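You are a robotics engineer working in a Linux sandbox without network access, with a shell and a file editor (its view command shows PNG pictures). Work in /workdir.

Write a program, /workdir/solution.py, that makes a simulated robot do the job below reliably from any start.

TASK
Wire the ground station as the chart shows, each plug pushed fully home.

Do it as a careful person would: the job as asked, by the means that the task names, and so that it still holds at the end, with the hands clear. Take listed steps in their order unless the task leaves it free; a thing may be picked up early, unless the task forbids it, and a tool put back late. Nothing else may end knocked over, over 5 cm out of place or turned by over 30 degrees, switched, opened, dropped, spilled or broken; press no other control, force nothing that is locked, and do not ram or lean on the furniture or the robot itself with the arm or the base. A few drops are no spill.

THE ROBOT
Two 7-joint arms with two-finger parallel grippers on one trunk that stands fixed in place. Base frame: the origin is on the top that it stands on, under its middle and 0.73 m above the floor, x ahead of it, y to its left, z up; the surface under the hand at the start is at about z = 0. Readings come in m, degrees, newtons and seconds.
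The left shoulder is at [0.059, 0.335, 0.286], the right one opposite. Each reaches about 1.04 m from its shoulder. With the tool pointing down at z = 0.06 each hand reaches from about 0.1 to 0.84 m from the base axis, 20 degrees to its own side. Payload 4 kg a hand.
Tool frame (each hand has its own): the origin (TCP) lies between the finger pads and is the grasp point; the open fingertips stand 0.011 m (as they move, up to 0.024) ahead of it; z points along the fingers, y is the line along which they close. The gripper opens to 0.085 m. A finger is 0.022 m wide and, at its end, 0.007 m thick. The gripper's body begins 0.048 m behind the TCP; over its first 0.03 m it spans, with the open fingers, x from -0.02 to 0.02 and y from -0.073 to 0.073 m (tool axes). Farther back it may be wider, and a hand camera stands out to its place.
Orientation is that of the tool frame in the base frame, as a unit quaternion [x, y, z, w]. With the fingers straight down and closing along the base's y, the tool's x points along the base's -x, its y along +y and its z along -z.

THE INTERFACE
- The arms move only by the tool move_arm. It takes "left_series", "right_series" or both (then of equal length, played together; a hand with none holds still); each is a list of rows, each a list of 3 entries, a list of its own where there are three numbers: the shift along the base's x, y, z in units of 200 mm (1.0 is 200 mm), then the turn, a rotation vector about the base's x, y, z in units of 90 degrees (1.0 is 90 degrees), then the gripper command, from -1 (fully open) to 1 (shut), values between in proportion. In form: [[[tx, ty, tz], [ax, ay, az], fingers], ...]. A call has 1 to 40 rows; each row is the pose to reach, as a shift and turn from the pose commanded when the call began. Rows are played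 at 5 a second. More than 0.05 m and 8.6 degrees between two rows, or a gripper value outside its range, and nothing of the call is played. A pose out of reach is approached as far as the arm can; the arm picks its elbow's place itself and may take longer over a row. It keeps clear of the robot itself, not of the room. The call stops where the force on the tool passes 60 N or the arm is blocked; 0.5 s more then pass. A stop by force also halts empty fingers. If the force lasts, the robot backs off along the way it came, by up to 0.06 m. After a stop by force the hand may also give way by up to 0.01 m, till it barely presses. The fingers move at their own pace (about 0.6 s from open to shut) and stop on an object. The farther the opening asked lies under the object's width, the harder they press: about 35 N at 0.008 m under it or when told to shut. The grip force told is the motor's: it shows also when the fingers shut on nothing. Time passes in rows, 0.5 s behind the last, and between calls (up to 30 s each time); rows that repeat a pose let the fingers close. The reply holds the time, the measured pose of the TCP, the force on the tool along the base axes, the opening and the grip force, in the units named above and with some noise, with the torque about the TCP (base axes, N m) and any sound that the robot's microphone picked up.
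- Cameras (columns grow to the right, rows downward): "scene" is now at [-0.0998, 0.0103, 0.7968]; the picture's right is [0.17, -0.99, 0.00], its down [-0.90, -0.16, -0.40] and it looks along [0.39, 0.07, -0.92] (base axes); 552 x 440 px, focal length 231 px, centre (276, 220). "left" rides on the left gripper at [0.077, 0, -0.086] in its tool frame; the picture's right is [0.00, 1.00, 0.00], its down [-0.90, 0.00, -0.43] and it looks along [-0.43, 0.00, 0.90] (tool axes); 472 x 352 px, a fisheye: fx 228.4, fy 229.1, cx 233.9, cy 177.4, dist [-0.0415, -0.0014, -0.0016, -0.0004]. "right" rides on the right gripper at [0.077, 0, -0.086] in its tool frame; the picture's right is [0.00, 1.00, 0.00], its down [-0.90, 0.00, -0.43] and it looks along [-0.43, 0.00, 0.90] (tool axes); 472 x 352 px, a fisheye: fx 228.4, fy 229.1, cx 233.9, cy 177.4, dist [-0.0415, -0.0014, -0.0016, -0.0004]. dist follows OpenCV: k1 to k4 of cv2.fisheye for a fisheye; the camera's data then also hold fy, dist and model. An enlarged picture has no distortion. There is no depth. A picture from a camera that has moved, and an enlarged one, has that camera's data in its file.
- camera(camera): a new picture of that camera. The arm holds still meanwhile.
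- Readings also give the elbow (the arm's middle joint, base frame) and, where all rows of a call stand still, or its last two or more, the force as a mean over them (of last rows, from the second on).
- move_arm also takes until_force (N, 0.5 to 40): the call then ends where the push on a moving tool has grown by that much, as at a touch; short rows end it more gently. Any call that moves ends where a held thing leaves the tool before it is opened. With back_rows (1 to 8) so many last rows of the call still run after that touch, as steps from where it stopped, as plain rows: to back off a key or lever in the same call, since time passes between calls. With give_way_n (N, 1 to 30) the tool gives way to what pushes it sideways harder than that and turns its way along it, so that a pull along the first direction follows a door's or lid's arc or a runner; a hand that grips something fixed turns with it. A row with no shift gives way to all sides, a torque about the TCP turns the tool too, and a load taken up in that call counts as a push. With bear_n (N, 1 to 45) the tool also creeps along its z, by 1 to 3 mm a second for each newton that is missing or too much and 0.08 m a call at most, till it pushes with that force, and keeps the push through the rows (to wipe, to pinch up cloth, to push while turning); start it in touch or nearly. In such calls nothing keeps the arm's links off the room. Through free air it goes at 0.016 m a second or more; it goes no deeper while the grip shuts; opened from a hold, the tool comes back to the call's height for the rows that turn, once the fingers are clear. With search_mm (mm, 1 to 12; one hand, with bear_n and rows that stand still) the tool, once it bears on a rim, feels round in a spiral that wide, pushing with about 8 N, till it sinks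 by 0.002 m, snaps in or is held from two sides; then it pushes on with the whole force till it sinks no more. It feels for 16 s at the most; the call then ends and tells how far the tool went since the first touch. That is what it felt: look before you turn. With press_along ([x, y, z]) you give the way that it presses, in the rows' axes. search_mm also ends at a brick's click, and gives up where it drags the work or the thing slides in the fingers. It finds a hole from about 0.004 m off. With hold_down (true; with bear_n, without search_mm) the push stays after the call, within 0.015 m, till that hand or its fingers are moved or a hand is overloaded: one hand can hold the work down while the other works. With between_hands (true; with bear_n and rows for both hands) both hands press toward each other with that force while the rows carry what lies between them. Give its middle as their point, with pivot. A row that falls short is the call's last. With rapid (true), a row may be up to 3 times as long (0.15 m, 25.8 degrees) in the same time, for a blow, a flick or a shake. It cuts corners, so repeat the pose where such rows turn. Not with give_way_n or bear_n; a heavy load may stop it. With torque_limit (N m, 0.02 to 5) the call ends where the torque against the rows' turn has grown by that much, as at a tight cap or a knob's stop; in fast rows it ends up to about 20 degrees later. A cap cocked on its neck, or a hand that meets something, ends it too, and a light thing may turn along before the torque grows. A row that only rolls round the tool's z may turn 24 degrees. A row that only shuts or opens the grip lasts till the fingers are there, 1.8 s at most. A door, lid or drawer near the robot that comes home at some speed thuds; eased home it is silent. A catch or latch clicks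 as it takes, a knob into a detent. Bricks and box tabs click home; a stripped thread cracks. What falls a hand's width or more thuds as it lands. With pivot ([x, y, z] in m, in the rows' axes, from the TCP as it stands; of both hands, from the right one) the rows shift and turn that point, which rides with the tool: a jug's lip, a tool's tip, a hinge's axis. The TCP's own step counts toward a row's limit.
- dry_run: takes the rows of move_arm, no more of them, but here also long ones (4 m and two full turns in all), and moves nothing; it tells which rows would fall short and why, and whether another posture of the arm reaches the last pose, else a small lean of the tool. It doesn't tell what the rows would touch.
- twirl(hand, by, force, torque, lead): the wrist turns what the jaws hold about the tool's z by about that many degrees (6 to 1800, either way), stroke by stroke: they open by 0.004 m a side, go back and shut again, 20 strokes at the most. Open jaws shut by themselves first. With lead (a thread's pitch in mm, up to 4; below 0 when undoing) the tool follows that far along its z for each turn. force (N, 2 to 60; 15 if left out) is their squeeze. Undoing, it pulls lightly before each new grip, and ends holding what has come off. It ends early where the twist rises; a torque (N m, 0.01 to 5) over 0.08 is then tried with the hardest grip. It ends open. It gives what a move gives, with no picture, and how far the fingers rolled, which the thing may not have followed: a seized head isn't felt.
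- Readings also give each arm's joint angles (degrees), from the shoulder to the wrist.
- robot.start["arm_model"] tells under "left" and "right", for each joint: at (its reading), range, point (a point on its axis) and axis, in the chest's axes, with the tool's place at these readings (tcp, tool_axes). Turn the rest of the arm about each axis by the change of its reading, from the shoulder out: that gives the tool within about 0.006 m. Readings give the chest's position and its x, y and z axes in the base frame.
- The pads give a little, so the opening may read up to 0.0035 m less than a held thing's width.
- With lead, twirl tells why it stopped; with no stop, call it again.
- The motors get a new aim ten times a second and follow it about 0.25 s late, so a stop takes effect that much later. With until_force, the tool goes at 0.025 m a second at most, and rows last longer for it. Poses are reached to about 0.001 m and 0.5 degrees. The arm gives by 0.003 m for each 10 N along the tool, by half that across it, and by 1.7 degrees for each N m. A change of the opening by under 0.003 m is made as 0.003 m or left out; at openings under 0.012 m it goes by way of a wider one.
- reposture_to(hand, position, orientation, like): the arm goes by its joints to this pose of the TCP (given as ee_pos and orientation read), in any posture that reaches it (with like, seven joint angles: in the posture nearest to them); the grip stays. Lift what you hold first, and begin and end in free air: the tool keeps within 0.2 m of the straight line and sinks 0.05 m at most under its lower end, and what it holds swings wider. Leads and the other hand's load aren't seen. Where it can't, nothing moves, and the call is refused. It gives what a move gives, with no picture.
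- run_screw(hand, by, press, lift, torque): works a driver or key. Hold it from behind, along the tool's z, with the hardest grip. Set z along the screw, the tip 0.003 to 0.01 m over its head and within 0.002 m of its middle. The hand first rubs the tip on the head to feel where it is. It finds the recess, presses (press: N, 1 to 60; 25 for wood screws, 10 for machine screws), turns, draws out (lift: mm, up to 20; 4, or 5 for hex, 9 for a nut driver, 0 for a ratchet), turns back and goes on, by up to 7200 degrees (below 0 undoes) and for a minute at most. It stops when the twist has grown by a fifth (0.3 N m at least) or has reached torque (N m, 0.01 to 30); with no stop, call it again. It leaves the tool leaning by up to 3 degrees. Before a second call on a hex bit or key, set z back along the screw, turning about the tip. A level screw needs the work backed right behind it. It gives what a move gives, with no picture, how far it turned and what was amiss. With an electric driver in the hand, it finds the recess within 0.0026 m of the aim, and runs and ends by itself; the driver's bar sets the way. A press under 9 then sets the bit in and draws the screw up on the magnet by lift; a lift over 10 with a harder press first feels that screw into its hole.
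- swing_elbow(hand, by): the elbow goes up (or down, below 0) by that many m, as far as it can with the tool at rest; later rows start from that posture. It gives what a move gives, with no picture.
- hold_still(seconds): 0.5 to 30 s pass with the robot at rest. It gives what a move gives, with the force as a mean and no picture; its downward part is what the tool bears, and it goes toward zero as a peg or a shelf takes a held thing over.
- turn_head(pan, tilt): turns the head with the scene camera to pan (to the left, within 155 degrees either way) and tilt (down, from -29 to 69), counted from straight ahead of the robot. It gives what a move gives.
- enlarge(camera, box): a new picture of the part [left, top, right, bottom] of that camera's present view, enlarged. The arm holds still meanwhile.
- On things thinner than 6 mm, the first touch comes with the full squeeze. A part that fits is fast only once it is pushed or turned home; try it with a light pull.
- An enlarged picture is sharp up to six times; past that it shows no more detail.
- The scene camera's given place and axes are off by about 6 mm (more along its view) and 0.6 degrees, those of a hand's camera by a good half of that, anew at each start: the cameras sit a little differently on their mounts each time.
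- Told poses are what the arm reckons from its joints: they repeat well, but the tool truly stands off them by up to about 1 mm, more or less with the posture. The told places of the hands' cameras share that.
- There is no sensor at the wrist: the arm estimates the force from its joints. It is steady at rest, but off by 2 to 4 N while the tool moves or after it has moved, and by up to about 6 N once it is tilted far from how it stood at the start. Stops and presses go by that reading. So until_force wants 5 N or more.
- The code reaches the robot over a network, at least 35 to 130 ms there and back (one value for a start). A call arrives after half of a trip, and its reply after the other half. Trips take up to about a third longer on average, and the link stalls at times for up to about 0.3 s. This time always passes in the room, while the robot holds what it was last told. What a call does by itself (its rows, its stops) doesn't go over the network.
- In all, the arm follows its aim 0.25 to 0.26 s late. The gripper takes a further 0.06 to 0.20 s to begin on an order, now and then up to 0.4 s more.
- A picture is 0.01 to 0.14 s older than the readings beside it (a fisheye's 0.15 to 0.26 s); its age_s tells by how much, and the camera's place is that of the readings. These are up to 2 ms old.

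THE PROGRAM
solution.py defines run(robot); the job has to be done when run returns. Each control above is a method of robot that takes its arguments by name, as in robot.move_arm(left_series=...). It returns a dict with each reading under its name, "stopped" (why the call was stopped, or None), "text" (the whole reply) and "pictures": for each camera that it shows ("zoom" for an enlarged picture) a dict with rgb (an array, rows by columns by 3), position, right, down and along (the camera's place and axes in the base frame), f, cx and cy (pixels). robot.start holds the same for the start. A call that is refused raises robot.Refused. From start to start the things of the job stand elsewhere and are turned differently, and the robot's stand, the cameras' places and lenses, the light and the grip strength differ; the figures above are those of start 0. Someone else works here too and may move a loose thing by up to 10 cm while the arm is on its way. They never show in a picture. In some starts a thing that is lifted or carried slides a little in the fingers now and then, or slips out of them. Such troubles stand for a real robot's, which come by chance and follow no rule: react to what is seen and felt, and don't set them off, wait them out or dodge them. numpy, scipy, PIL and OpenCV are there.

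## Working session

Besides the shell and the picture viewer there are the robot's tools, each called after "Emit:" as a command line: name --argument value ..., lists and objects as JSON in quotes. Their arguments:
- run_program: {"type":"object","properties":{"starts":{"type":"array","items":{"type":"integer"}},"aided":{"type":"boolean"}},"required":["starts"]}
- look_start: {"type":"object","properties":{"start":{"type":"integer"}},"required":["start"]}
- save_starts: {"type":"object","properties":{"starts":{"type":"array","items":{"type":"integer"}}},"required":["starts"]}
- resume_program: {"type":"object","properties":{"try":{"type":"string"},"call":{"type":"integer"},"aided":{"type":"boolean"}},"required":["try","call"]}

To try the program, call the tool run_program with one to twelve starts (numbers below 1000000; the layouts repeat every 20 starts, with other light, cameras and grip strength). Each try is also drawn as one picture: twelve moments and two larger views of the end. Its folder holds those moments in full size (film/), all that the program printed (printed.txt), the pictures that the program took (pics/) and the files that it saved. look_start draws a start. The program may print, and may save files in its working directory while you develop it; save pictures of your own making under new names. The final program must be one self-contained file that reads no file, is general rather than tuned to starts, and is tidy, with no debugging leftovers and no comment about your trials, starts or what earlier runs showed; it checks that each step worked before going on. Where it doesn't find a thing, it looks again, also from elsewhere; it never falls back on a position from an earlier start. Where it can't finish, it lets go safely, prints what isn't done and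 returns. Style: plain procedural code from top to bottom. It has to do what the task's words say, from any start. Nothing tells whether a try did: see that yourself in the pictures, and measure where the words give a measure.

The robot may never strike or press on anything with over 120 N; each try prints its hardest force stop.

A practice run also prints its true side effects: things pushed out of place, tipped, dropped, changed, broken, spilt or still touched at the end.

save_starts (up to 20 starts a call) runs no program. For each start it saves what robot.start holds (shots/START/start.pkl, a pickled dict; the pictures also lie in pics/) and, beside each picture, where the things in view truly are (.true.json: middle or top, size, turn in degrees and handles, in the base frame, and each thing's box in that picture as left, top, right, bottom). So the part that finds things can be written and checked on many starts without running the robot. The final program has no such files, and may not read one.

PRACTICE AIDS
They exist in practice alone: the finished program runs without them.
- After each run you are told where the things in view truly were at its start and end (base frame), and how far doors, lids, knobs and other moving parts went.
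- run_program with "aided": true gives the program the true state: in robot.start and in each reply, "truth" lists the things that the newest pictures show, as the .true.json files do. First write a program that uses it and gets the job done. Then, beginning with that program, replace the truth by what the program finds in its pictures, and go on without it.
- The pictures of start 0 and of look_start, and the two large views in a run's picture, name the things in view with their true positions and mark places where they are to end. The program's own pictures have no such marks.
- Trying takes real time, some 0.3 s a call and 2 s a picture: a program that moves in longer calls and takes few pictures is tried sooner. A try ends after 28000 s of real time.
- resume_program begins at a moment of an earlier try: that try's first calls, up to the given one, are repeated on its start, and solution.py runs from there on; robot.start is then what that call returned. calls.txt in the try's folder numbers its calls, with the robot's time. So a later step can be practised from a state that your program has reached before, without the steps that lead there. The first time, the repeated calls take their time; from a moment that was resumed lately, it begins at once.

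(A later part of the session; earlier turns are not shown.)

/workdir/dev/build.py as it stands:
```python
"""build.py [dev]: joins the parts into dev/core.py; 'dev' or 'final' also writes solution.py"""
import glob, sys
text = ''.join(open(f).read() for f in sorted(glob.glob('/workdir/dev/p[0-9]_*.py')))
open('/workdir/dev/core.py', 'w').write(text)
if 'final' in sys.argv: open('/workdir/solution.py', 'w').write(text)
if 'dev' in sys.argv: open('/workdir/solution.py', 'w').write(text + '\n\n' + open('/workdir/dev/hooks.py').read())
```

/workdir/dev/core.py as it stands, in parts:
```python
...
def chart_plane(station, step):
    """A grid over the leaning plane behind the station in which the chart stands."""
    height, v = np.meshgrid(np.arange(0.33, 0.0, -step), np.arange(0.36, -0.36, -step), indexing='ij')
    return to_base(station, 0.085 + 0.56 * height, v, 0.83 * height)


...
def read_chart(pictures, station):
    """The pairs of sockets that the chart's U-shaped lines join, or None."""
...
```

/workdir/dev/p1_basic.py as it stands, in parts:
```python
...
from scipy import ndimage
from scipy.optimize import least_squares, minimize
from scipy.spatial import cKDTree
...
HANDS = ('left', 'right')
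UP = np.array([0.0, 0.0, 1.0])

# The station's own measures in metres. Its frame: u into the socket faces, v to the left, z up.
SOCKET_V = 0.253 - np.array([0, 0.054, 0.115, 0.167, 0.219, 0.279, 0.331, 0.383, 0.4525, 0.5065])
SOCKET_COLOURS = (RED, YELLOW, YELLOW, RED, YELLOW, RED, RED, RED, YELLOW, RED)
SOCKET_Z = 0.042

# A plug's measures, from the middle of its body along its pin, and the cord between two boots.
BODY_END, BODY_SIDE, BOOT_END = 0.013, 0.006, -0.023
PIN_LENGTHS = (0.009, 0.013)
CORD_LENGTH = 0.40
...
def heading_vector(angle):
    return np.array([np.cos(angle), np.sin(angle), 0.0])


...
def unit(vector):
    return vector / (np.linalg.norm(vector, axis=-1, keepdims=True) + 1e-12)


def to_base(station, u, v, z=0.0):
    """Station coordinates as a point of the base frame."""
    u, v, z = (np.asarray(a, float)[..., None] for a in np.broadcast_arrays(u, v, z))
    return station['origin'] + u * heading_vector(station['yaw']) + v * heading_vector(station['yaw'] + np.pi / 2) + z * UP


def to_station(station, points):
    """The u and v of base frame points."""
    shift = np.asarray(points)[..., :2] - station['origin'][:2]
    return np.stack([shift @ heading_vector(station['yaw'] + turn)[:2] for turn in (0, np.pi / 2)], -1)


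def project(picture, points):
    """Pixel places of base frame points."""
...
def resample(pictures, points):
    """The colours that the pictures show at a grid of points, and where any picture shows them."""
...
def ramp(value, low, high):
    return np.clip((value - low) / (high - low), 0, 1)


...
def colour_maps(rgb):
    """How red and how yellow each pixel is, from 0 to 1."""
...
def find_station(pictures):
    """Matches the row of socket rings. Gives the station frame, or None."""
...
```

```bash
cd /workdir && cat > dev/p4_motion.py <<'E'


# ---------------------------------------------------------------- moving the hands
# A pose is seven numbers: the TCP's place, the heading of a held plug, and the tool's lean as a rotation vector.

def make_pose(position, heading, lean=(0.0, 0.0, 0.0)):
    return np.concatenate([position, [heading], lean])


def shifted(pose, shift):
    return make_pose(pose[:3] + shift, pose[3], pose[4:])


def at_height(pose, height):
    return shifted(pose, (height - pose[2]) * UP)


def turn_of(pose):
    return Rotation.from_rotvec(pose[4:]) * Rotation.from_euler('z', pose[3]) * FINGERS_DOWN


def drawn_back(pose, distance):
    return shifted(pose, -distance * turn_of(pose).apply(UP))


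def present_pose(bot, hand):
    turn = Rotation.from_quat(bot['readings'][hand + '_orientation'])
    lean = Rotation.align_vectors([turn.apply(UP)], [-UP])[0]
    heading = (lean.inv() * turn * FINGERS_DOWN.inv()).as_rotvec()[2]
    return make_pose(bot['readings'][hand + '_ee_pos'], heading, lean.as_rotvec())


def from_shoulder(hand, pose):
    """How far a pose lies from the shoulder's upright axis, and in which direction."""
    x, y = pose[:2] - SHOULDERS[hand][:2]
    return np.hypot(x, y), np.arctan2(y, x)


def wrist_angle(bot, hand, pose):
    """About where the last joint would stand at that pose."""
    now = present_pose(bot, hand)
    twist = pose[3] - now[3] - from_shoulder(hand, pose)[1] + from_shoulder(hand, now)[1]
    return wrap(np.radians(bot['readings'][hand + '_joint angles'][6]) - SIDES[hand] * twist)


def strain(bot, hand, pose):
    """0 for a pose that the arm takes with ease, 1 or more for one that it probably can't take."""
    reach = from_shoulder(hand, pose)[0]
    return (1.2 * ramp(reach, 0.62, 0.76) + 1.2 * ramp(-reach, -0.28, -0.225)
            + 1.2 * ramp(abs(wrist_angle(bot, hand, pose)), np.radians(150), np.radians(180)))


def path_through(bot, hand, poses, step):
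    """Close poses from the present one through the given ones. A long way is turned as the wrist's range allows."""
    now = present_pose(bot, hand)
    wrist_now = wrist_angle(bot, hand, now)
    path, last = [], now
    for pose in poses:
        pose = pose.copy()
        pose[3] = last[3] + wrap(pose[3] - last[3])
        far = np.linalg.norm(pose[:2] - last[:2]) > 0.05 or abs(pose[3] - last[3]) > 0.5
        if far:
            pose[3] = (now[3] + from_shoulder(hand, pose)[1] - from_shoulder(hand, now)[1]
                       + SIDES[hand] * (wrist_now - wrist_angle(bot, hand, pose)))
        turn = abs(pose[3] - last[3]) + np.linalg.norm(pose[4:] - last[4:])
        count = int(np.ceil(max(np.linalg.norm(pose[:3] - last[:3]) / step, turn / np.radians(8), 1)))
        least = min(from_shoulder(hand, pose)[0], from_shoulder(hand, last)[0], 0.28)
        for share in np.arange(1, count + 1) / count:
            between = last + share * (pose - last)
            reach, azimuth = from_shoulder(hand, between)
            path.append(shifted(between, far * max(least - reach, 0) * heading_vector(azimuth)))
        last = pose
    return path


def rows_for(bot, hand, path):
    now = present_pose(bot, hand)
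    rows, last = [], np.zeros(3)
    for pose in path:
        turn = (turn_of(pose) * turn_of(now).inv()).as_rotvec()
        last = min((turn + laps * 2 * np.pi * unit(turn) for laps in (0, -1, 1)), key=lambda t: np.linalg.norm(t - last))
        rows.append([((pose[:3] - now[:3]) / 0.2).tolist(), (last / (np.pi / 2)).tolist(), bot['fingers'][hand]])
    return rows


def play(bot, hand, rows, **options):
    reply = bot['robot'].move_arm(**{hand + '_series': rows}, **options)
    bot['readings'].update(reply)
    return reply


def move(bot, hand, poses, step=0.035, **options):
    """Moves the hand through the poses. Gives the last reply."""
    path = path_through(bot, hand, poses, step)
    path.append(path[-1])
    for first in range(0, len(path), 40):
        reply = play(bot, hand, rows_for(bot, hand, path[first:first + 40]), **options)
        if reply['stopped']:
            break
    return reply


def arrive(bot, hand, poses, step=0.035, tolerance=0.002):
    """Moves through the poses in free air and tells whether the hand came to the last one."""
    for way in (poses, poses[-1:], poses[-1:]):
        if move(bot, hand, way, step)['stopped']:
            return False
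        now = present_pose(bot, hand)
        miss, twist = np.linalg.norm(now[:3] - poses[-1][:3]), (turn_of(now) * turn_of(poses[-1]).inv()).magnitude()
        if miss < tolerance and twist < 10 * tolerance + 0.01:
            return True
        if miss > 0.03 or twist > 0.3:
            break
    return False


def in_reach(bot, hand, poses):
    path = path_through(bot, hand, poses, 0.035)
    corners = [k for k, pose in enumerate(path) if any(np.allclose(pose[:3], given[:3]) for given in poses)]
    chosen = sorted(set(corners + list(range(0, len(path), len(path) // (40 - len(corners)) + 1))))
    try:
        reply = bot['robot'].dry_run(**{hand + '_series': rows_for(bot, hand, [path[k] for k in chosen])})
    except bot['robot'].Refused:
        return False
    return 'fall short' not in reply['text']


def aim_fingers(bot, hand, opening):
    """Sets the opening that the next move will carry out."""
    bot['fingers'][hand] = 1 - 2 * opening / FULL_OPENING


def set_fingers(bot, hand, opening):
    """Opens or shuts the fingers on the spot and gives the opening that they reach."""
    aim_fingers(bot, hand, opening)
    return play(bot, hand, [[[0, 0, 0], [0, 0, 0], bot['fingers'][hand]]] * 3)[hand + '_gripper_width']


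def way_over(start, pose, height=TRAVEL_HEIGHT):
    """Up, across and down to the pose."""
    return [at_height(start, max(start[2], height)), at_height(pose, max(pose[2], height)), pose]


def park_pose(bot, hand):
    """A pose out of the head camera's view of the leads and not behind the station's front."""
    for azimuth in SIDES[hand] * np.radians(np.arange(42, -91, -4)):
        position = SHOULDERS[hand] * [1, 1, 0] + 0.29 * heading_vector(azimuth) + 0.27 * UP
        if to_station(bot['station'], position)[0] < 0.03:
            break
    return make_pose(position, azimuth + SIDES[hand] * np.radians(20 if bot['flipped'][hand] else 70))


def park(bot, hand):
    pose, now = park_pose(bot, hand), present_pose(bot, hand)
    if np.linalg.norm(pose[:3] - now[:3]) > 0.02:
        arrive(bot, hand, way_over(now, pose), 0.04, 0.02)


def choose_wrist(bot, hand):
    """Turns the wrist over if its last joint would otherwise come to its end at the sockets."""
    poses = [make_pose(to_base(bot['station'], -0.04, v), bot['station']['yaw']) for v in SOCKET_V]
    twists = [SIDES[hand] * wrap(pose[3] - from_shoulder(hand, pose)[1]) for pose in poses]
    bot['flipped'][hand] = min(twists) < 0
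    pose = park_pose(bot, hand)
    joints = bot['readings'][hand + '_joint angles']
    if bot['flipped'][hand] == (joints[5] < 0) and (joints[5] < 0 or joints[6] > -90):
        return
    now = present_pose(bot, hand)
    arrive(bot, hand, way_over(now, make_pose(pose[:3], now[3] + from_shoulder(hand, pose)[1] - from_shoulder(hand, now)[1])), 0.04, 0.02)
    outward = SIDES[hand] * np.degrees(from_shoulder(hand, pose)[1])
    like = [-outward - 40, 12, -60, 110] + ([-165, -66, -40] if bot['flipped'][hand] else [15, 66, 90])
    try:
        bot['readings'].update(bot['robot'].reposture_to(hand=hand, position=pose[:3].tolist(),
                                                        orientation=turn_of(pose).as_quat().tolist(), like=like))
    except bot['robot'].Refused as refusal:
        print(f'The {hand} wrist stays as it is: {refusal}')
    bot['flipped'][hand] = bot['readings'][hand + '_joint angles'][5] < 0
E
cat > dev/p5_cameras.py <<'E'


# ---------------------------------------------------------------- taking pictures and setting the cameras right

def corrected(picture, error):
    """The picture with its camera shifted and turned by that error, which is given in the camera's axes."""
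    axes = np.array([picture[name] for name in ('right', 'down', 'along')], float)
    right, down, along = Rotation.from_rotvec(error[3:] @ axes).apply(axes)
    return dict(picture, position=picture['position'] + error[:3] @ axes, right=right, down=down, along=along)


def enlarged(bot, camera, box):
    picture = bot['robot'].enlarge(camera=camera, box=[int(round(edge)) for edge in box])['pictures']['zoom']
    return corrected(picture, bot['errors'][camera])


def aim_head(bot, pan, tilt=60.0):
    bot['readings'].update(bot['robot'].turn_head(pan=float(pan), tilt=float(tilt)))
    bot['scene'] = bot['robot'].camera(camera='scene')['pictures']['scene']


def head_pictures(bot, corners, pixel):
    """Enlarged pictures that cover the corners' surroundings with pixels of about that size."""
    scene = bot['scene']
    full = np.array(scene['rgb'].shape[1::-1], float)
    places = np.clip(project(scene, corners), 0, full)
    low, span = places.min(0), np.ptp(places, axis=0) + 1
    zoom = min((np.mean(corners, 0) - scene['position']) @ scene['along'] / (pixel * scene['f']), 6)
    counts = np.maximum(np.ceil(span * zoom / full - 0.15), 1).astype(int)
    size = np.minimum(full * (span / counts / full).max() + 3, full)
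    middles = [np.clip(low + span * (np.array(tile) + 0.5) / counts, size / 2, full - size / 2) for tile in np.ndindex(*counts)]
    return [enlarged(bot, 'scene', np.r_[middle - size / 2, middle + size / 2]) for middle in middles]


def hand_picture(bot, hand, point, radius):
    """An enlarged picture of what lies within the radius around a point."""
    start, now = bot['robot'].start, present_pose(bot, hand)
    first = start['pictures'][hand]
    point = start[hand + '_ee_pos'] + (Rotation.from_quat(start[hand + '_orientation']) * turn_of(now).inv()).apply(point - now[:3])
    full = np.array(first['rgb'].shape[1::-1], float)
    half = min(first['f'] * radius / np.linalg.norm(point - first['position']), full.min() / 2)
    middle = np.clip(project(first, point), half, full - half)
    return enlarged(bot, hand, np.r_[middle - half, middle + half])


def socket_place(station, socket):
    return to_base(station, 0.0, SOCKET_V[socket], SOCKET_Z)


def ring_pixel(picture, station, socket, slack):
    """Where a picture shows the middle of a free socket's ring, or None."""
    step = 0.00025
    z, v = np.meshgrid(*(np.arange(-RING_RADIUS - extra, RING_RADIUS + extra, step) for extra in slack), indexing='ij')
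    points = to_base(station, 0.0, SOCKET_V[socket] + v, SOCKET_Z + z)
    tint = colour_maps(resample([picture], points)[0])[SOCKET_COLOURS[socket]]
    count, labels = cv2.connectedComponents(ndimage.binary_fill_holes(tint > 0.5).astype(np.uint8))
    for label in range(1, count):
        spot = labels == label
        whole = not (spot[[0, -1]].any() or spot[:, [0, -1]].any())
        widths = np.array([np.ptp(z[spot]), np.ptp(v[spot])]) / (2 * RING_RADIUS)
        if whole and np.all(np.abs(widths - 1) < 0.25) and spot.sum() * step ** 2 > 0.9 * widths.prod() * np.pi * RING_RADIUS ** 2:
            return project(picture, points[spot].mean(0))
    return None


def ring_misses(sightings, error, station):
    """By how many millimetres the rings' pictures lie off their places."""
    misses = []
    for picture, socket, pixel in sightings:
        place = socket_place(station, socket)
        scale = 1000 * np.linalg.norm(place - picture['position']) / picture['f']
        misses.append(scale * (project(corrected(picture, error), place) - pixel))
    return np.ravel(misses)


def measure_station(bot, hand):
    """Looks at the rings from several sides to find both the hand camera's error and the station's true place."""
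    station = bot['station']
    aim_fingers(bot, hand, FULL_OPENING)
    bot['errors'][hand] = np.zeros(6)

    def look_pose(socket, turn, distance, height):
        heading = station['yaw'] + np.radians(turn)
        return make_pose(socket_place(station, socket) - distance * heading_vector(heading) + height * UP, heading)

    sides = ((-28, 0.075, 0.04), (0, 0.055, 0.075), (28, 0.075, 0.04))
    easy = [k for k in range(len(SOCKET_V)) if all(strain(bot, hand, look_pose(k, *side)) < 0.6 for side in sides)]
    sightings = []
    for socket in sorted(set(easy[:1] + easy[len(easy) // 2:][:1] + easy[-1:]), reverse=hand == 'left'):
        for side in sides:
            way = way_over(present_pose(bot, hand), look_pose(socket, *side), 0.11)
            if in_reach(bot, hand, way) and arrive(bot, hand, way):
                picture = hand_picture(bot, hand, socket_place(station, socket), 0.04)
                pixel = ring_pixel(picture, station, socket, (0.024, 0.02))
                if pixel is not None:
                    sightings.append((picture, socket, pixel))
        sides = sides[::-1]
    aim_fingers(bot, hand, NARROW_OPENING)
    park(bot, hand)
    if len(sightings) < 4 or len({socket for _, socket, _ in sightings}) < 2:
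        return None

    def moved(x):
        return {'origin': station['origin'] + [x[6], x[7], 0], 'yaw': station['yaw'] + x[8]}

    spread = np.array([0.003] * 3 + [0.006] * 3 + [0.02, 0.02, 0.03])
    fit = least_squares(lambda x: np.r_[ring_misses(sightings, x[:6], moved(x)) / 0.3, x / spread],
                        np.zeros(9), x_scale=spread, loss='soft_l1', f_scale=2.0)
    bot['errors'][hand] = fit.x[:6]
    return moved(fit.x)


def correct_head_camera(bot, station):
    """Finds the head camera's error from where it shows the rings of the measured station."""
    bot['errors']['scene'] = np.zeros(6)
    pictures = head_pictures(bot, to_base(station, 0.0, [-0.29, -0.29, 0.29, 0.29], [0.0, 0.08, 0.0, 0.08]), 0.0007)
    sightings = [(picture, socket, ring_pixel(picture, bot['station'], socket, (0.008, 0.006)))
                 for picture in pictures for socket in range(len(SOCKET_V))]
    sightings = [sighting for sighting in sightings if sighting[2] is not None]
    spread = np.array([0.006, 0.006, 0.01] + [0.01] * 3)
    bot['errors']['scene'] = least_squares(lambda x: np.r_[ring_misses(sightings, x, station) / 0.5, x / spread],
                                           np.zeros(6), x_scale=spread, loss='soft_l1', f_scale=2.0).x


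def locate_station(bot):
    """Searches for the station, if need be with the hands drawn up and the head turned elsewhere."""
    for attempt, pan in enumerate((10, 10, -40, 55)):
        if attempt == 1:
            for hand in HANDS:
                now = present_pose(bot, hand)
                reach, azimuth = from_shoulder(hand, now)
                arrive(bot, hand, [shifted(at_height(now, 0.4), (0.27 - reach) * heading_vector(azimuth))], tolerance=0.02)
        aim_head(bot, pan)
        ahead = {'origin': np.zeros(3), 'yaw': np.radians(pan - 10)}
        station = find_station(head_pictures(bot, to_base(ahead, [0.2, 0.2, 0.8, 0.8], [-0.45, 0.5, -0.45, 0.5], SOCKET_Z), 0.0011))
        if station is not None:
            return station
    return None


def face_leads(bot, extra_pan=0.0):
    towards = to_base(bot['station'], -0.1, 0.0) - bot['scene']['position']
    aim_head(bot, np.degrees(np.arctan2(towards[1], towards[0])) + extra_pan)


def look_at_chart(bot):
    for pixel, extra_pan in ((0.0009, 0), (0.0007, 20), (0.0007, -20)):
        face_leads(bot, extra_pan)
        corners = chart_plane(bot['station'], 0.01)[[3, 3, -3, -3], [4, -4, 4, -4]]
        pairs = read_chart(head_pictures(bot, corners, pixel), bot['station'])
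        if pairs is not None:
            return pairs
    return None
E
python - <<'E'
s=open('/workdir/dev/p1_basic.py').read()
s=s.replace('''UP = np.array([0.0, 0.0, 1.0])
''','''UP = np.array([0.0, 0.0, 1.0])

# The robot's measures in metres.
SIDES = {'left': 1, 'right': -1}
SHOULDERS = {'left': np.array([0.059, 0.335, 0.286]), 'right': np.array([0.059, -0.335, 0.286])}
FINGERS_DOWN = Rotation.from_quat([0, 1, 0, 0])
FINGERTIP = 0.0244
FULL_OPENING, NARROW_OPENING = 0.085, 0.021
TRAVEL_HEIGHT = 0.13
''').replace("SOCKET_Z = 0.042\n","SOCKET_Z = 0.042\nRING_RADIUS = 0.009\n")
open('/workdir/dev/p1_basic.py','w').write(s)
E
cat > dev/hooks.py <<'E'
import sys; sys.path.insert(0, '/workdir/dev')
import devtools
devtools.install(globals())
E
cat > dev/devtools.py <<'E'
"""Development hooks: logs robot calls and the main functions, keeps pictures."""
import sys, time, pickle, traceback, numpy as np, cv2, os
np.set_printoptions(precision=4, suppress=True, linewidth=200)
S = {'n': 0, 'depth': 0, 'truth': None, 'call': 0, 't': 0, 'pics': []}
def log(*a): print('%4d %6.1f ' % (S['call'], S['t']) + '  ' * S['depth'] + ' '.join(str(x) for x in a), file=S['f'], flush=True)
def brief(x):
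    if isinstance(x, dict):
        if 'robot' in x: return 'bot'
        if 'rgb' in x: return 'img'
        return '{' + ' '.join('%s=%s' % (k, brief(v)) for k, v in x.items() if k not in ('path', 'points', 'seen', 'partner', 'view', 'plugs')) + '}'
    if isinstance(x, (list, tuple)): return '[' + ' '.join(brief(v) for v in x[:8]) + ']'
    if isinstance(x, np.ndarray): return str(x).replace('  ', ' ') if x.size < 10 else 'arr'
    if isinstance(x, float): return '%.4g' % x
    return str(x)
def dump(name, obj): pickle.dump(obj, open('%03d_%s.pkl' % (S['call'], name), 'wb'))
class Spy:
    def __init__(s, robot): s._r = robot; s.start = robot.start; s.Refused = robot.Refused; S['truth'] = robot.start.get('truth')
    def __getattr__(s, name):
        def call(**kw):
            t = time.time(); S['call'] += 1
            r = getattr(s._r, name)(**kw); t = time.time() - t
            S['t'] = r.get('time_s', S['t'])
            if r.get('truth') and name in ('enlarge', 'camera'): S['truth'] = r['truth']
            if name in ('move_arm', 'reposture_to', 'swing_elbow'):
                h = kw.get('hand') or ('left' if 'left_series' in kw else 'right')
                o = {k: v for k, v in kw.items() if k in ('until_force', 'bear_n', 'search_mm')}
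                went = [v for k, v in r.items() if 'first touch' in k]
                log('>', h[0], len(kw.get(h + '_series', [])), o or '', r[h + '_ee_pos'], 'F', r[h + '_contact_force'], 'w', r[h + '_gripper_width'], 'J', [int(j) for j in r[h + '_joint angles']], 'E', [round(e, 2) for e in r[h + '_elbow']], r.get('heard') or '', went or '', (r['stopped'] or '')[:110], '%.1fs' % t)
            elif name == 'dry_run' and 'short' in r['text']: log('>', 'dry', r['text'][:150])
            return r
        return call
def install(g):
    import importlib, devextra
    def wrap(name):
        f = g[name]
        def w(*a, **k):
            log(name, brief([x for x in a if brief(x) != 'bot'])); S['depth'] += 1
            try: r = f(*a, **k)
            finally: S['depth'] -= 1
            if r is not None: log('=', brief(r))
            return r
        g[name] = w
    devextra.patch(g, S, log, dump)
    for n in devextra.LOGGED:
        if n in g: wrap(n)
    run = g['run']
    def dev_run(robot):
        S['f'] = open('log.txt', 'w'); t = time.time()
        try: run(Spy(robot))
        except Exception: traceback.print_exc(file=S['f']); traceback.print_exc(limit=-2)
        log('real time %.0f' % (time.time() - t))
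    g['run'] = dev_run
E
cat > dev/devextra.py <<'E'
import numpy as np, cv2
LOGGED = 'locate_station choose_wrist look_at_chart measure_station correct_head_camera'.split()
def patch(g, S, log, dump):
    rm = g['least_squares']
    def ls(*a, **k):
        r = rm(*a, **k); log('fit', (r.x * 1000).round(1), 'res', r.fun.round(1)); return r
    g['least_squares'] = ls
    rp = g['ring_pixel']
    def ring_pixel(picture, station, socket, slack):
        r = rp(picture, station, socket, slack)
        if picture['rgb'].shape[1] == 472: dump('ring', (picture, station, socket, r)); log('ring', socket, r)
        return r
    g['ring_pixel'] = ring_pixel
E
cat > dev/p9_main.py <<'E'


def run(robot):
    bot = {'robot': robot, 'readings': dict(robot.start), 'fingers': dict.fromkeys(HANDS, -1.0), 'flipped': {},
           'errors': {camera: np.zeros(6) for camera in HANDS + ('scene',)}}
    bot['station'] = locate_station(bot)
    for hand in HANDS:
        choose_wrist(bot, hand)
        park(bot, hand)
    pairs = look_at_chart(bot)
    bot['stations'] = {hand: measure_station(bot, hand) for hand in HANDS}
    correct_head_camera(bot, bot['stations']['left'])
    for hand in HANDS:
        set_fingers(bot, hand, 0.012)
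        devtools.dump('fing' + hand, enlarged(bot, hand, [194, 170, 274, 250]) | {'pose': present_pose(bot, hand), 'w': bot['readings'][hand + '_gripper_width']})
E
python dev/build.py dev
```

```text
(no output)
```

Emit:
run_program --starts '[0,3]'

```text
start 0: the program ran to its end; ended at 72 s after 74 calls; force stops 0; side effects: none; picture: runs/011_start0/film.png
truly, at the start (base frame, m): power lead middle [0.204, 0.091, 0.003]; power plug middle [0.19, 0.311, 0.006], turned -36.0 degrees; power plug middle [0.218, -0.13, 0.006], turned -29.0 degrees; video lead middle [0.243, -0.014, 0.003]; video plug middle [0.212, 0.207, 0.006], turned 70.0 degrees; video plug middle [0.234, -0.236, 0.006], turned 14.0 degrees; power lead middle [0.312, -0.092, 0.004]; power plug middle [0.341, 0.127, 0.006], turned 29.0 degrees; power plug middle [0.285, -0.311, 0.006], turned -130.0 degrees; video lead middle [0.32, 0.031, 0.003]; video plug middle [0.297, 0.253, 0.006], turned -71.0 degrees; video plug middle [0.362, -0.188, 0.006], turned -39.0 degrees; power lead middle [0.379, 0.077, 0.003]; power plug middle [0.357, 0.298, 0.006], turned -63.0 degrees; power plug middle [0.401, -0.143, 0.006], turned -45.0 degrees; wiring chart middle [0.643, 0.008, 0.133], turned -89.0 degrees
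truly, at the end (base frame, m): power lead middle [0.204, 0.091, 0.003]; power plug middle [0.19, 0.311, 0.006], turned -36.0 degrees; power plug middle [0.218, -0.13, 0.006], turned -29.0 degrees; video lead middle [0.243, -0.014, 0.003]; video plug middle [0.212, 0.207, 0.006], turned 70.0 degrees; video plug middle [0.234, -0.236, 0.006], turned 14.0 degrees; power lead middle [0.312, -0.092, 0.004]; power plug middle [0.341, 0.127, 0.006], turned 29.0 degrees; power plug middle [0.285, -0.311, 0.006], turned -130.0 degrees; video lead middle [0.32, 0.031, 0.003]; video plug middle [0.297, 0.253, 0.006], turned -71.0 degrees; video plug middle [0.362, -0.188, 0.006], turned -39.0 degrees; power lead middle [0.379, 0.077, 0.003]; power plug middle [0.357, 0.298, 0.006], turned -63.0 degrees; power plug middle [0.401, -0.143, 0.006], turned -45.0 degrees; scrap tray middle [0.388, -0.46, 0.012], turned -90.0 degrees

start 3: the program ran to its end; ended at 60 s after 68 calls; force stops 0; side effects: none; picture: runs/011_start3/film.png
truly, at the start (base frame, m): power lead middle [0.214, 0.198, 0.003]; power plug middle [0.328, 0.388, 0.006], turned -100.0 degrees; power plug middle [0.101, 0.008, 0.006], turned -82.0 degrees; video lead middle [0.375, 0.33, 0.003]; video plug middle [0.53, 0.491, 0.006], turned -128.0 degrees; video plug middle [0.22, 0.169, 0.006], turned -122.0 degrees; power lead middle [0.483, 0.216, 0.003]; power plug middle [0.642, 0.37, 0.006], turned -115.0 degrees; power plug middle [0.323, 0.063, 0.006], turned -97.0 degrees; video lead middle [0.347, 0.181, 0.004]; video plug middle [0.502, 0.334, 0.006], turned -167.0 degrees; video plug middle [0.18, 0.037, 0.006], turned -164.0 degrees; power lead middle [0.382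, 0.225, 0.003]; power plug middle [0.512, 0.404, 0.006], turned -107.0 degrees; power plug middle [0.254, 0.046, 0.006], turned -90.0 degrees; wiring chart middle [0.578, 0.018, 0.133], turned -133.0 degrees
truly, at the end (base frame, m): power lead middle [0.214, 0.198, 0.003]; power plug middle [0.328, 0.388, 0.006], turned -100.0 degrees; power plug middle [0.101, 0.008, 0.006], turned -82.0 degrees; video lead middle [0.375, 0.33, 0.003]; video plug middle [0.53, 0.491, 0.006], turned -128.0 degrees; video plug middle [0.22, 0.169, 0.006], turned -122.0 degrees; power lead middle [0.483, 0.216, 0.003]; power plug middle [0.642, 0.37, 0.006], turned -115.0 degrees; power plug middle [0.323, 0.063, 0.006], turned -97.0 degrees; video lead middle [0.347, 0.181, 0.004]; video plug middle [0.502, 0.334, 0.006], turned -167.0 degrees; video plug middle [0.18, 0.037, 0.006], turned -164.0 degrees; power lead middle [0.382, 0.225, 0.003]; power plug middle [0.512, 0.404, 0.006], turned -107.0 degrees; power plug middle [0.254, 0.046, 0.006], turned -90.0 degrees; scrap tray middle [0.055, -0.14, 0.012], turned -135.0 degrees
The left wrist stays as it is: it found no way there; nothing moved
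```

```bash
cd /workdir
cut -c1-250 runs/011_start0/log.txt | grep -v ' > ' ; cut -c1-230 runs/011_start3/log.txt | sed -E 's/F \[[^]]*\] w [0-9.]+//'
```

```text
   0    0.0 locate_station []
   6    1.2 = {origin=[0.4738 0.0107 0.  ] yaw=-0.005384}
   6    1.2 choose_wrist [left]
   7    5.9 choose_wrist [right]
   8   10.1 look_at_chart []
  12   11.3 = [[0 6] [1 2] [3 7] [4 8] [5 9]]
  12   11.3 measure_station [left]
  15   17.4   ring 8 [222.9761 187.3696]
  18   19.5   ring 8 [221.4219 206.0693]
  21   21.7   ring 8 [218.6257 183.97  ]
  24   23.8   ring 7 [228.5913 179.0625]
  27   26.0   ring 7 [219.79   201.9591]
  30   28.1   ring 7 [223.7568 185.9301]
  33   29.9   ring 6 [222.751 186.187]
  36   32.1   ring 6 [221.3667 198.4791]
  39   34.3   ring 6 [225.254  180.8936]
  40   39.2   fit [ 1.4  2.4 -2.7 -2.3  0.5 -1.4 -0.1 -1.8  4.4] res [ 2.2 -0.2  1.4 -0.2  1.5 -0.3 -0.5  1.9 -0.5  0.1 -1.4  0.2 -0.3  0.1 -0.9 -0.  -0.6 -1.1  0.5  0.8 -0.9 -0.4  0.1 -0.2 -0.  -0.1  0.1]
  40   39.2 = {origin=[0.4737 0.0089 0.  ] yaw=-0.0009465}
  40   39.2 measure_station [right]
  43   45.1   ring 1 [234.8167 219.3819]
  46   47.3   ring 1 [244.694 224.564]
  49   49.5   ring 1 [246.6844 213.3243]
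  52   51.6   ring 3 [245.744 216.104]
  55   53.8   ring 3 [244.9044 228.4509]
  58   56.0   ring 3 [243.0726 219.8955]
  61   59.4   ring 9 [241.5326 230.2791]
  64   61.5   ring 9 [239.3181 238.2008]
  67   63.7   ring 9 [240.452  224.2769]
  68   68.8   fit [-2.8 -0.5  5.3  1.1 -0.8  1.4 -0.5 -1.9  7. ] res [ 0.3  0.7 -0.8  0.2 -0.3  0.2 -0.8 -0.9  0.4 -0.6 -2.1 -0.1  0.9 -0.9  0.7  0.9  1.1  0.4 -0.9 -0.2  1.8  0.2 -0.1  0.2 -0.  -0.1  0.2]
  68   68.8 = {origin=[0.4733 0.0087 0.  ] yaw=0.001662}
  68   68.8 correct_head_camera [{origin=[0.4737 0.0089 0.  ] yaw=-0.0009465}]
  70   68.8   fit [ 2.   0.2  4.7 -1.1  1.6 -3.5] res [-0.   0.  -0.1 -0.1  0.   0.  -0.   0.   0.1  0.   0.  -0.   0.1 -0.   0.3  0.1 -0.4 -0.  -0.1 -0.1  0.3  0.   0.5 -0.1  0.2 -0.3]
  74   72.0 real time 57
   0    0.0 locate_station []
   6    1.2 = {origin=[0.4362 0.1263 0.  ] yaw=-0.786}
   6    1.2 choose_wrist [left]
   7    4.2   > l 8  [0.2744, 0.5284, 0.2698]  J [2, 0, 45, 114, 0, 65, -156] E [0.06, 0.34, 0.71]    1.3s
   8    4.2 choose_wrist [right]
   9    6.7 > r 9  [0.2298, -0.1004, 0.2701]  J [53, 0, 0, 114, 0, 65, 110] E [0.06, -0.34, 0.71]    1.1s
   9    6.7 look_at_chart []
  15    8.0 = [[0 6] [1 2] [3 7] [4 8] [5 9]]
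  15    8.0 measure_station [left]
  17   12.7   > l 15  [0.3961, 0.1799, 0.0825]  J [30, 28, 8, 119, -7, 33, -123] E [0.24, 0.23, 0.66]    1.8s
  18   12.7   ring 5 [312.3814 215.9503]
  20   15.0   > l 7  [0.3797, 0.147, 0.1167]  J [43, 24, 17, 117, -11, 39, -152] E [0.19, 0.22, 0.67]    1.0s
  21   15.0   ring 5 [317.1086 246.2153]
  23   17.3   > l 7  [0.3452, 0.1303, 0.082]  J [61, 29, 36, 123, -30, 35, -166] E [0.17, 0.15, 0.65]    1.1s
  24   17.3   ring 5 [293.5622 251.7838]
  26   20.4   > l 11  [0.5436, 0.327, 0.0821]  J [25, 43, 41, 97, -34, 52, -133] E [0.33, 0.21, 0.59]    1.3s
  27   20.4   ring 0 [293.7199 254.3105]
  29   22.6   > l 7  [0.576, 0.344, 0.1164]  J [19, 42, 35, 88, -27, 58, -111] E [0.33, 0.24, 0.6]    1.0s
  30   22.6   ring 0 [318.2123 248.5936]
  32   24.9   > l 7  [0.5936, 0.3771, 0.0823]  J [10, 45, 26, 86, -23, 53, -83] E [0.36, 0.28, 0.58]    1.0s
  33   24.9   ring 0 [312.7019 211.3045]
  34   30.9   > l 26  [0.2748, 0.5288, 0.2701]  J [-34, 0, 8, 113, 0, 65, 110] E [0.06, 0.34, 0.71]    3.2s
  34   30.9   fit [-2.8  0.6  6.7 -0.1 -1.6  1.4 11.2  5.2 -0.8] res [-0.7 -0.7  0.4  0.4 -0.5  0.3  0.5 -0.5 -0.3  0.2  0.4  0.3 -0.9  0.2  2.2 -0.  -0.3  0.2  0.6  0.3 -0. ]
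  34   30.9 = {origin=[0.4475 0.1316 0.  ] yaw=-0.7869}
  34   30.9 measure_station [right]
  36   34.7   > r 15  [0.4381, 0.2221, 0.0815]  J [59, 61, 12, 46, -11, 73, 56] E [0.25, -0.01, 0.48]    1.7s
  37   34.7   ring 4 [298.9585 167.3078]
  39   37.0   > r 7  [0.4212, 0.1895, 0.1175]  J [58, 53, 7, 57, -5, 69, 83] E [0.24, -0.05, 0.54]    1.3s
  40   37.0   ring 4 [305.7108 210.3545]
  42   39.2   > r 7  [0.3885, 0.1725, 0.0828]  J [56, 51, 0, 68, 0, 60, 105] E [0.25, -0.06, 0.55]    1.1s
  43   39.2   ring 4 [281.4204 203.7042]
  45   41.7   > r 8  [0.2732, 0.0557, 0.0816]  J [60, 34, 0, 105, 0, 39, 102] E [0.18, -0.12, 0.63]    1.2s
  46   41.7   ring 7 [282.9691 206.2454]
  48   44.0   > r 7  [0.305, 0.0743, 0.1165]  J [63, 34, 7, 97, -5, 48, 81] E [0.17, -0.12, 0.63]    1.6s
  49   44.0   ring 7 [304.5781 212.6461]
  51   46.3   > r 7  [0.3226, 0.1062, 0.0818]  J [67, 41, 13, 91, -11, 48, 58] E [0.17, -0.07, 0.6]    1.2s
  52   46.3   ring 7 [301.8077 168.7919]
  54   48.6   > r 7  [0.235, 0.0185, 0.0821]  J [72, 30, 13, 115, -11, 35, 55] E [0.13, -0.13, 0.65]    1.2s
  55   48.6   ring 9 [298.9906 169.0406]
  57   50.9   > r 7  [0.2183, -0.0139, 0.117]  J [68, 22, 7, 120, -4, 37, 76] E [0.12, -0.18, 0.68]    1.3s
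  58   50.9   ring 9 [304.1472 212.6677]
  60   53.1   > r 7  [0.1848, -0.0309, 0.0824]  J [67, 24, 0, 127, 0, 28, 95] E [0.13, -0.17, 0.67]    1.1s
  61   53.1   ring 9 [279.0619 203.4277]
  62   55.7   > r 9  [0.2296, -0.1007, 0.2694]  J [54, 0, 2, 114, 0, 66, 110] E [0.06, -0.33, 0.71]    1.2s
  62   55.7   fit [-2.8  3.4 -4.9 -2.9 -0.8  1.8 10.5  3.8  0.4] res [-0.9 -0.4 -0.3 -0.4 -0.   2.6 -1.4 -1.1 -0.7 -0.4 -0.6  0.3  1.5  0.3  1.5  0.3  1.3 -0.3 -0.9  1.1 -1.6 -0.5 -0.1  0.3  0.5  0.2  0. ]
  62   55.7 = {origin=[0.4467 0.1302 0.  ] yaw=-0.7857}
  62   55.7 correct_head_camera [{origin=[0.4475 0.1316 0.  ] yaw=-0.7869}]
  64   55.7   fit [-0.4 -2.4 -0.1  7.3 -1.1 -0.4] res [ 0.1  0.1 -0.3 -0.   0.1 -0.2  0.1 -0.1  0.   0.   0.1  0.   0.1  0.3 -0.2 -0.2 -0.   0.  -0.1 -0.4 -0.   0.7 -0.1 -0. ]
  65   57.9 > l 3  [0.2748, 0.5287, 0.27]  J [-33, 0, 8, 113, 0, 65, 110] E [0.06, 0.34, 0.71]    0.9s
  67   59.6 > r 3  [0.2295, -0.1008, 0.2703]  J [54, 0, 2, 114, 0, 66, 110] E [0.06, -0.33, 0.71]    0.7s
  68   59.6 real time 51
```

```bash
cd /workdir && python - <<'E'
s=open('dev/p4_motion.py').read()
a=s.index('def wrist_angle'); b=s.index('def rows_for')
s=s[:a]+'''def twist_of(bot, hand, pose, middle=None):
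    """A pose's heading against the arm's direction, counted outward and within the wrist's range."""
    if middle is None:
        middle = WRIST_MIDDLES[bot['flipped'][hand]]
    return middle + wrap(SIDES[hand] * (pose[3] - from_shoulder(hand, pose)[1]) - middle)


def strain(bot, hand, pose):
    """0 for a pose that the arm takes with ease, 1 or more for one that it probably can't take."""
    reach = from_shoulder(hand, pose)[0]
    off_middle = np.degrees(abs(twist_of(bot, hand, pose) - WRIST_MIDDLES[bot['flipped'][hand]]))
    return 1.2 * (ramp(reach, 0.62, 0.76) + ramp(-reach, -0.28, -0.225) + ramp(off_middle, 140, 180))


def path_through(bot, hand, poses, step):
    """Close poses from the present one through the given ones. A long way is turned as the wrist's range allows."""
    now = present_pose(bot, hand)
    last_joint = np.radians(bot['readings'][hand + '_joint angles'][6])
    twist_now = twist_of(bot, hand, now, (0 if bot['flipped'][hand] else np.pi) - last_joint)
    path, last = [], now
    for pose in poses:
        pose = pose.copy()
        pose[3] = last[3] + wrap(pose[3] - last[3])
        far = np.linalg.norm(pose[:2] - last[:2]) > 0.08 or abs(pose[3] - last[3]) > 0.6
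        if far:
            pose[3] = (now[3] + from_shoulder(hand, pose)[1] - from_shoulder(hand, now)[1]
                       + SIDES[hand] * (twist_of(bot, hand, pose) - twist_now))
        turn = abs(pose[3] - last[3]) + np.linalg.norm(pose[4:] - last[4:])
        count = int(np.ceil(max(np.linalg.norm(pose[:3] - last[:3]) / step, turn / np.radians(8), 1)))
        least = min(from_shoulder(hand, pose)[0], from_shoulder(hand, last)[0], 0.28)
        for share in np.arange(1, count + 1) / count:
            between = last + share * (pose - last)
            reach, azimuth = from_shoulder(hand, between)
            path.append(shifted(between, far * max(least - reach, 0) * heading_vector(azimuth)))
        last = pose
    return path


'''+s[b:]
a=s.index('def park_pose')
s=s[:a]+'''def park_pose(bot, hand):
    """A pose out of the head camera's view of the leads and not behind the station's front."""
    for azimuth in SIDES[hand] * np.radians(np.arange(42, -91, -4)):
        position = SHOULDERS[hand] * [1, 1, 0] + 0.30 * heading_vector(azimuth) + 0.22 * UP
        if to_station(bot['station'], position)[0] < 0.02:
            break
    return make_pose(position, azimuth + SIDES[hand] * np.radians(20 if bot['flipped'][hand] else 60))


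def park(bot, hand):
    pose, now = park_pose(bot, hand), present_pose(bot, hand)
    if np.linalg.norm(pose[:3] - now[:3]) > 0.02:
        arrive(bot, hand, way_over(now, pose), 0.04, 0.02)


def choose_wrist(bot, hand):
    """Turns the wrist over if its last joint would otherwise come to its end at the sockets."""
    poses = [make_pose(to_base(bot['station'], -0.04, v), bot['station']['yaw']) for v in SOCKET_V]
    wanted = min(twist_of(bot, hand, pose, 0.0) for pose in poses) < 0
    for reach, turn in ((0.36, 0), (0.3, -20), (0.44, -10)):
        if bot['flipped'][hand] == wanted:
            break
        now = present_pose(bot, hand)
        azimuth = from_shoulder(hand, park_pose(bot, hand))[1] + SIDES[hand] * np.radians(turn)
        pose = make_pose(SHOULDERS[hand] + reach * heading_vector(azimuth), now[3] + azimuth - from_shoulder(hand, now)[1])
        move(bot, hand, list(np.linspace(now, pose, 12)[1:]))
        joints = bot['readings'][hand + '_joint angles']
        like = [*joints[:4], np.degrees(wrap(np.radians(joints[4] + 180))), -joints[5], np.degrees(wrap(np.radians(joints[6] + 180)))]
        try:
            bot['readings'].update(bot['robot'].reposture_to(
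                hand=hand, position=pose[:3].tolist(), orientation=turn_of(pose).as_quat().tolist(), like=like))
            bot['readings'].update(bot['robot'].swing_elbow(hand=hand, by=0.2))
        except bot['robot'].Refused:
            pass
        bot['flipped'][hand] = bot['readings'][hand + '_joint angles'][5] < 0
'''
open('dev/p4_motion.py','w').write(s)
s=open('dev/p1_basic.py').read()
s=s.replace("TRAVEL_HEIGHT = 0.13\n","TRAVEL_HEIGHT = 0.13\nWRIST_MIDDLES = {False: np.radians(145), True: np.radians(-5)}\n")
open('dev/p1_basic.py','w').write(s)
s=open('dev/p9_main.py').read()
s=s.replace("'flipped': {},\n","\n           'flipped': {hand: robot.start[hand + '_joint angles'][5] < 0 for hand in HANDS},\n")
open('dev/p9_main.py','w').write(s)
E
python dev/build.py dev
```

```text
(no output)
```

Emit:
run_program --starts '[21,25]'

```text
start 21: the program ran to its end; ended at 70 s after 74 calls; force stops 0; side effects: none; picture: runs/012_start21/film.png
truly, at the start (base frame, m): power lead middle [0.315, -0.098, 0.003]; power plug middle [0.351, 0.12, 0.006], turned -69.0 degrees; power plug middle [0.278, -0.316, 0.006], turned 87.0 degrees; video lead middle [0.299, -0.025, 0.005]; video plug middle [0.295, 0.196, 0.006], turned -156.0 degrees; video plug middle [0.321, -0.243, 0.006], turned -74.0 degrees; power lead middle [0.291, 0.05, 0.003]; power plug middle [0.262, 0.269, 0.006], turned -46.0 degrees; power plug middle [0.33, -0.167, 0.006], turned -87.0 degrees; video lead middle [0.331, 0.056, 0.003]; video plug middle [0.298, 0.276, 0.006], turned -68.0 degrees; video plug middle [0.375, -0.162, 0.006], turned -56.0 degrees; power lead middle [0.419, -0.118, 0.003]; power plug middle [0.406, 0.103, 0.006], turned -65.0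 degrees; power plug middle [0.432, -0.339, 0.006], turned -47.0 degrees; wiring chart middle [0.649, -0.065, 0.133], turned -90.0 degrees
truly, at the end (base frame, m): power lead middle [0.315, -0.098, 0.003]; power plug middle [0.351, 0.12, 0.006], turned -69.0 degrees; power plug middle [0.278, -0.316, 0.006], turned 87.0 degrees; video lead middle [0.299, -0.025, 0.005]; video plug middle [0.295, 0.196, 0.006], turned -156.0 degrees; video plug middle [0.321, -0.243, 0.006], turned -74.0 degrees; power lead middle [0.291, 0.05, 0.003]; power plug middle [0.262, 0.269, 0.006], turned -46.0 degrees; power plug middle [0.33, -0.167, 0.006], turned -87.0 degrees; video lead middle [0.331, 0.056, 0.003]; video plug middle [0.298, 0.276, 0.006], turned -68.0 degrees; video plug middle [0.375, -0.162, 0.006], turned -56.0 degrees; power lead middle [0.419, -0.118, 0.003]; power plug middle [0.406, 0.103, 0.006], turned -65.0 degrees; power plug middle [0.432, -0.339, 0.006], turned -47.0 degrees; scrap tray middle [0.388, -0.46, 0.012], turned -90.0 degrees

start 25: the program ran to its end; ended at 84 s after 79 calls; force stops 0; side effects: none; picture: runs/012_start25/film.png
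truly, at the start (base frame, m): power lead middle [0.245, 0.224, 0.003]; power plug middle [0.404, 0.378, 0.006], turned -115.0 degrees; power plug middle [0.086, 0.07, 0.006], turned -97.0 degrees; video lead middle [0.362, 0.147, 0.003]; video plug middle [0.469, 0.342, 0.006], turned -112.0 degrees; video plug middle [0.242, -0.041, 0.006], turned -127.0 degrees; power lead middle [0.365, 0.279, 0.003]; power plug middle [0.514, 0.443, 0.006], turned -79.0 degrees; power plug middle [0.217, 0.115, 0.006], turned -70.0 degrees; video lead middle [0.368, 0.218, 0.004]; video plug middle [0.518, 0.372, 0.006], turned -61.0 degrees; video plug middle [0.215, 0.066, 0.006], turned -170.0 degrees; power lead middle [0.471, 0.265, 0.003]; power plug middle [0.598, 0.447, 0.006], turned 52.0 degrees; power plug middle [0.34, 0.087, 0.006], turned 47.0 degrees; wiring chart middle [0.634, 0.064, 0.133], turned -134.0 degrees
truly, at the end (base frame, m): power lead middle [0.245, 0.224, 0.003]; power plug middle [0.404, 0.378, 0.006], turned -115.0 degrees; power plug middle [0.086, 0.07, 0.006], turned -97.0 degrees; video lead middle [0.362, 0.147, 0.003]; video plug middle [0.469, 0.342, 0.006], turned -112.0 degrees; video plug middle [0.242, -0.041, 0.006], turned -127.0 degrees; power lead middle [0.365, 0.279, 0.003]; power plug middle [0.514, 0.443, 0.006], turned -79.0 degrees; power plug middle [0.217, 0.115, 0.006], turned -70.0 degrees; video lead middle [0.368, 0.218, 0.004]; video plug middle [0.518, 0.372, 0.006], turned -61.0 degrees; video plug middle [0.215, 0.066, 0.006], turned -170.0 degrees; power lead middle [0.471, 0.265, 0.003]; power plug middle [0.598, 0.447, 0.006], turned 52.0 degrees; power plug middle [0.34, 0.087, 0.006], turned 47.0 degrees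; scrap tray middle [0.09, -0.105, 0.012], turned -135.0 degrees
```

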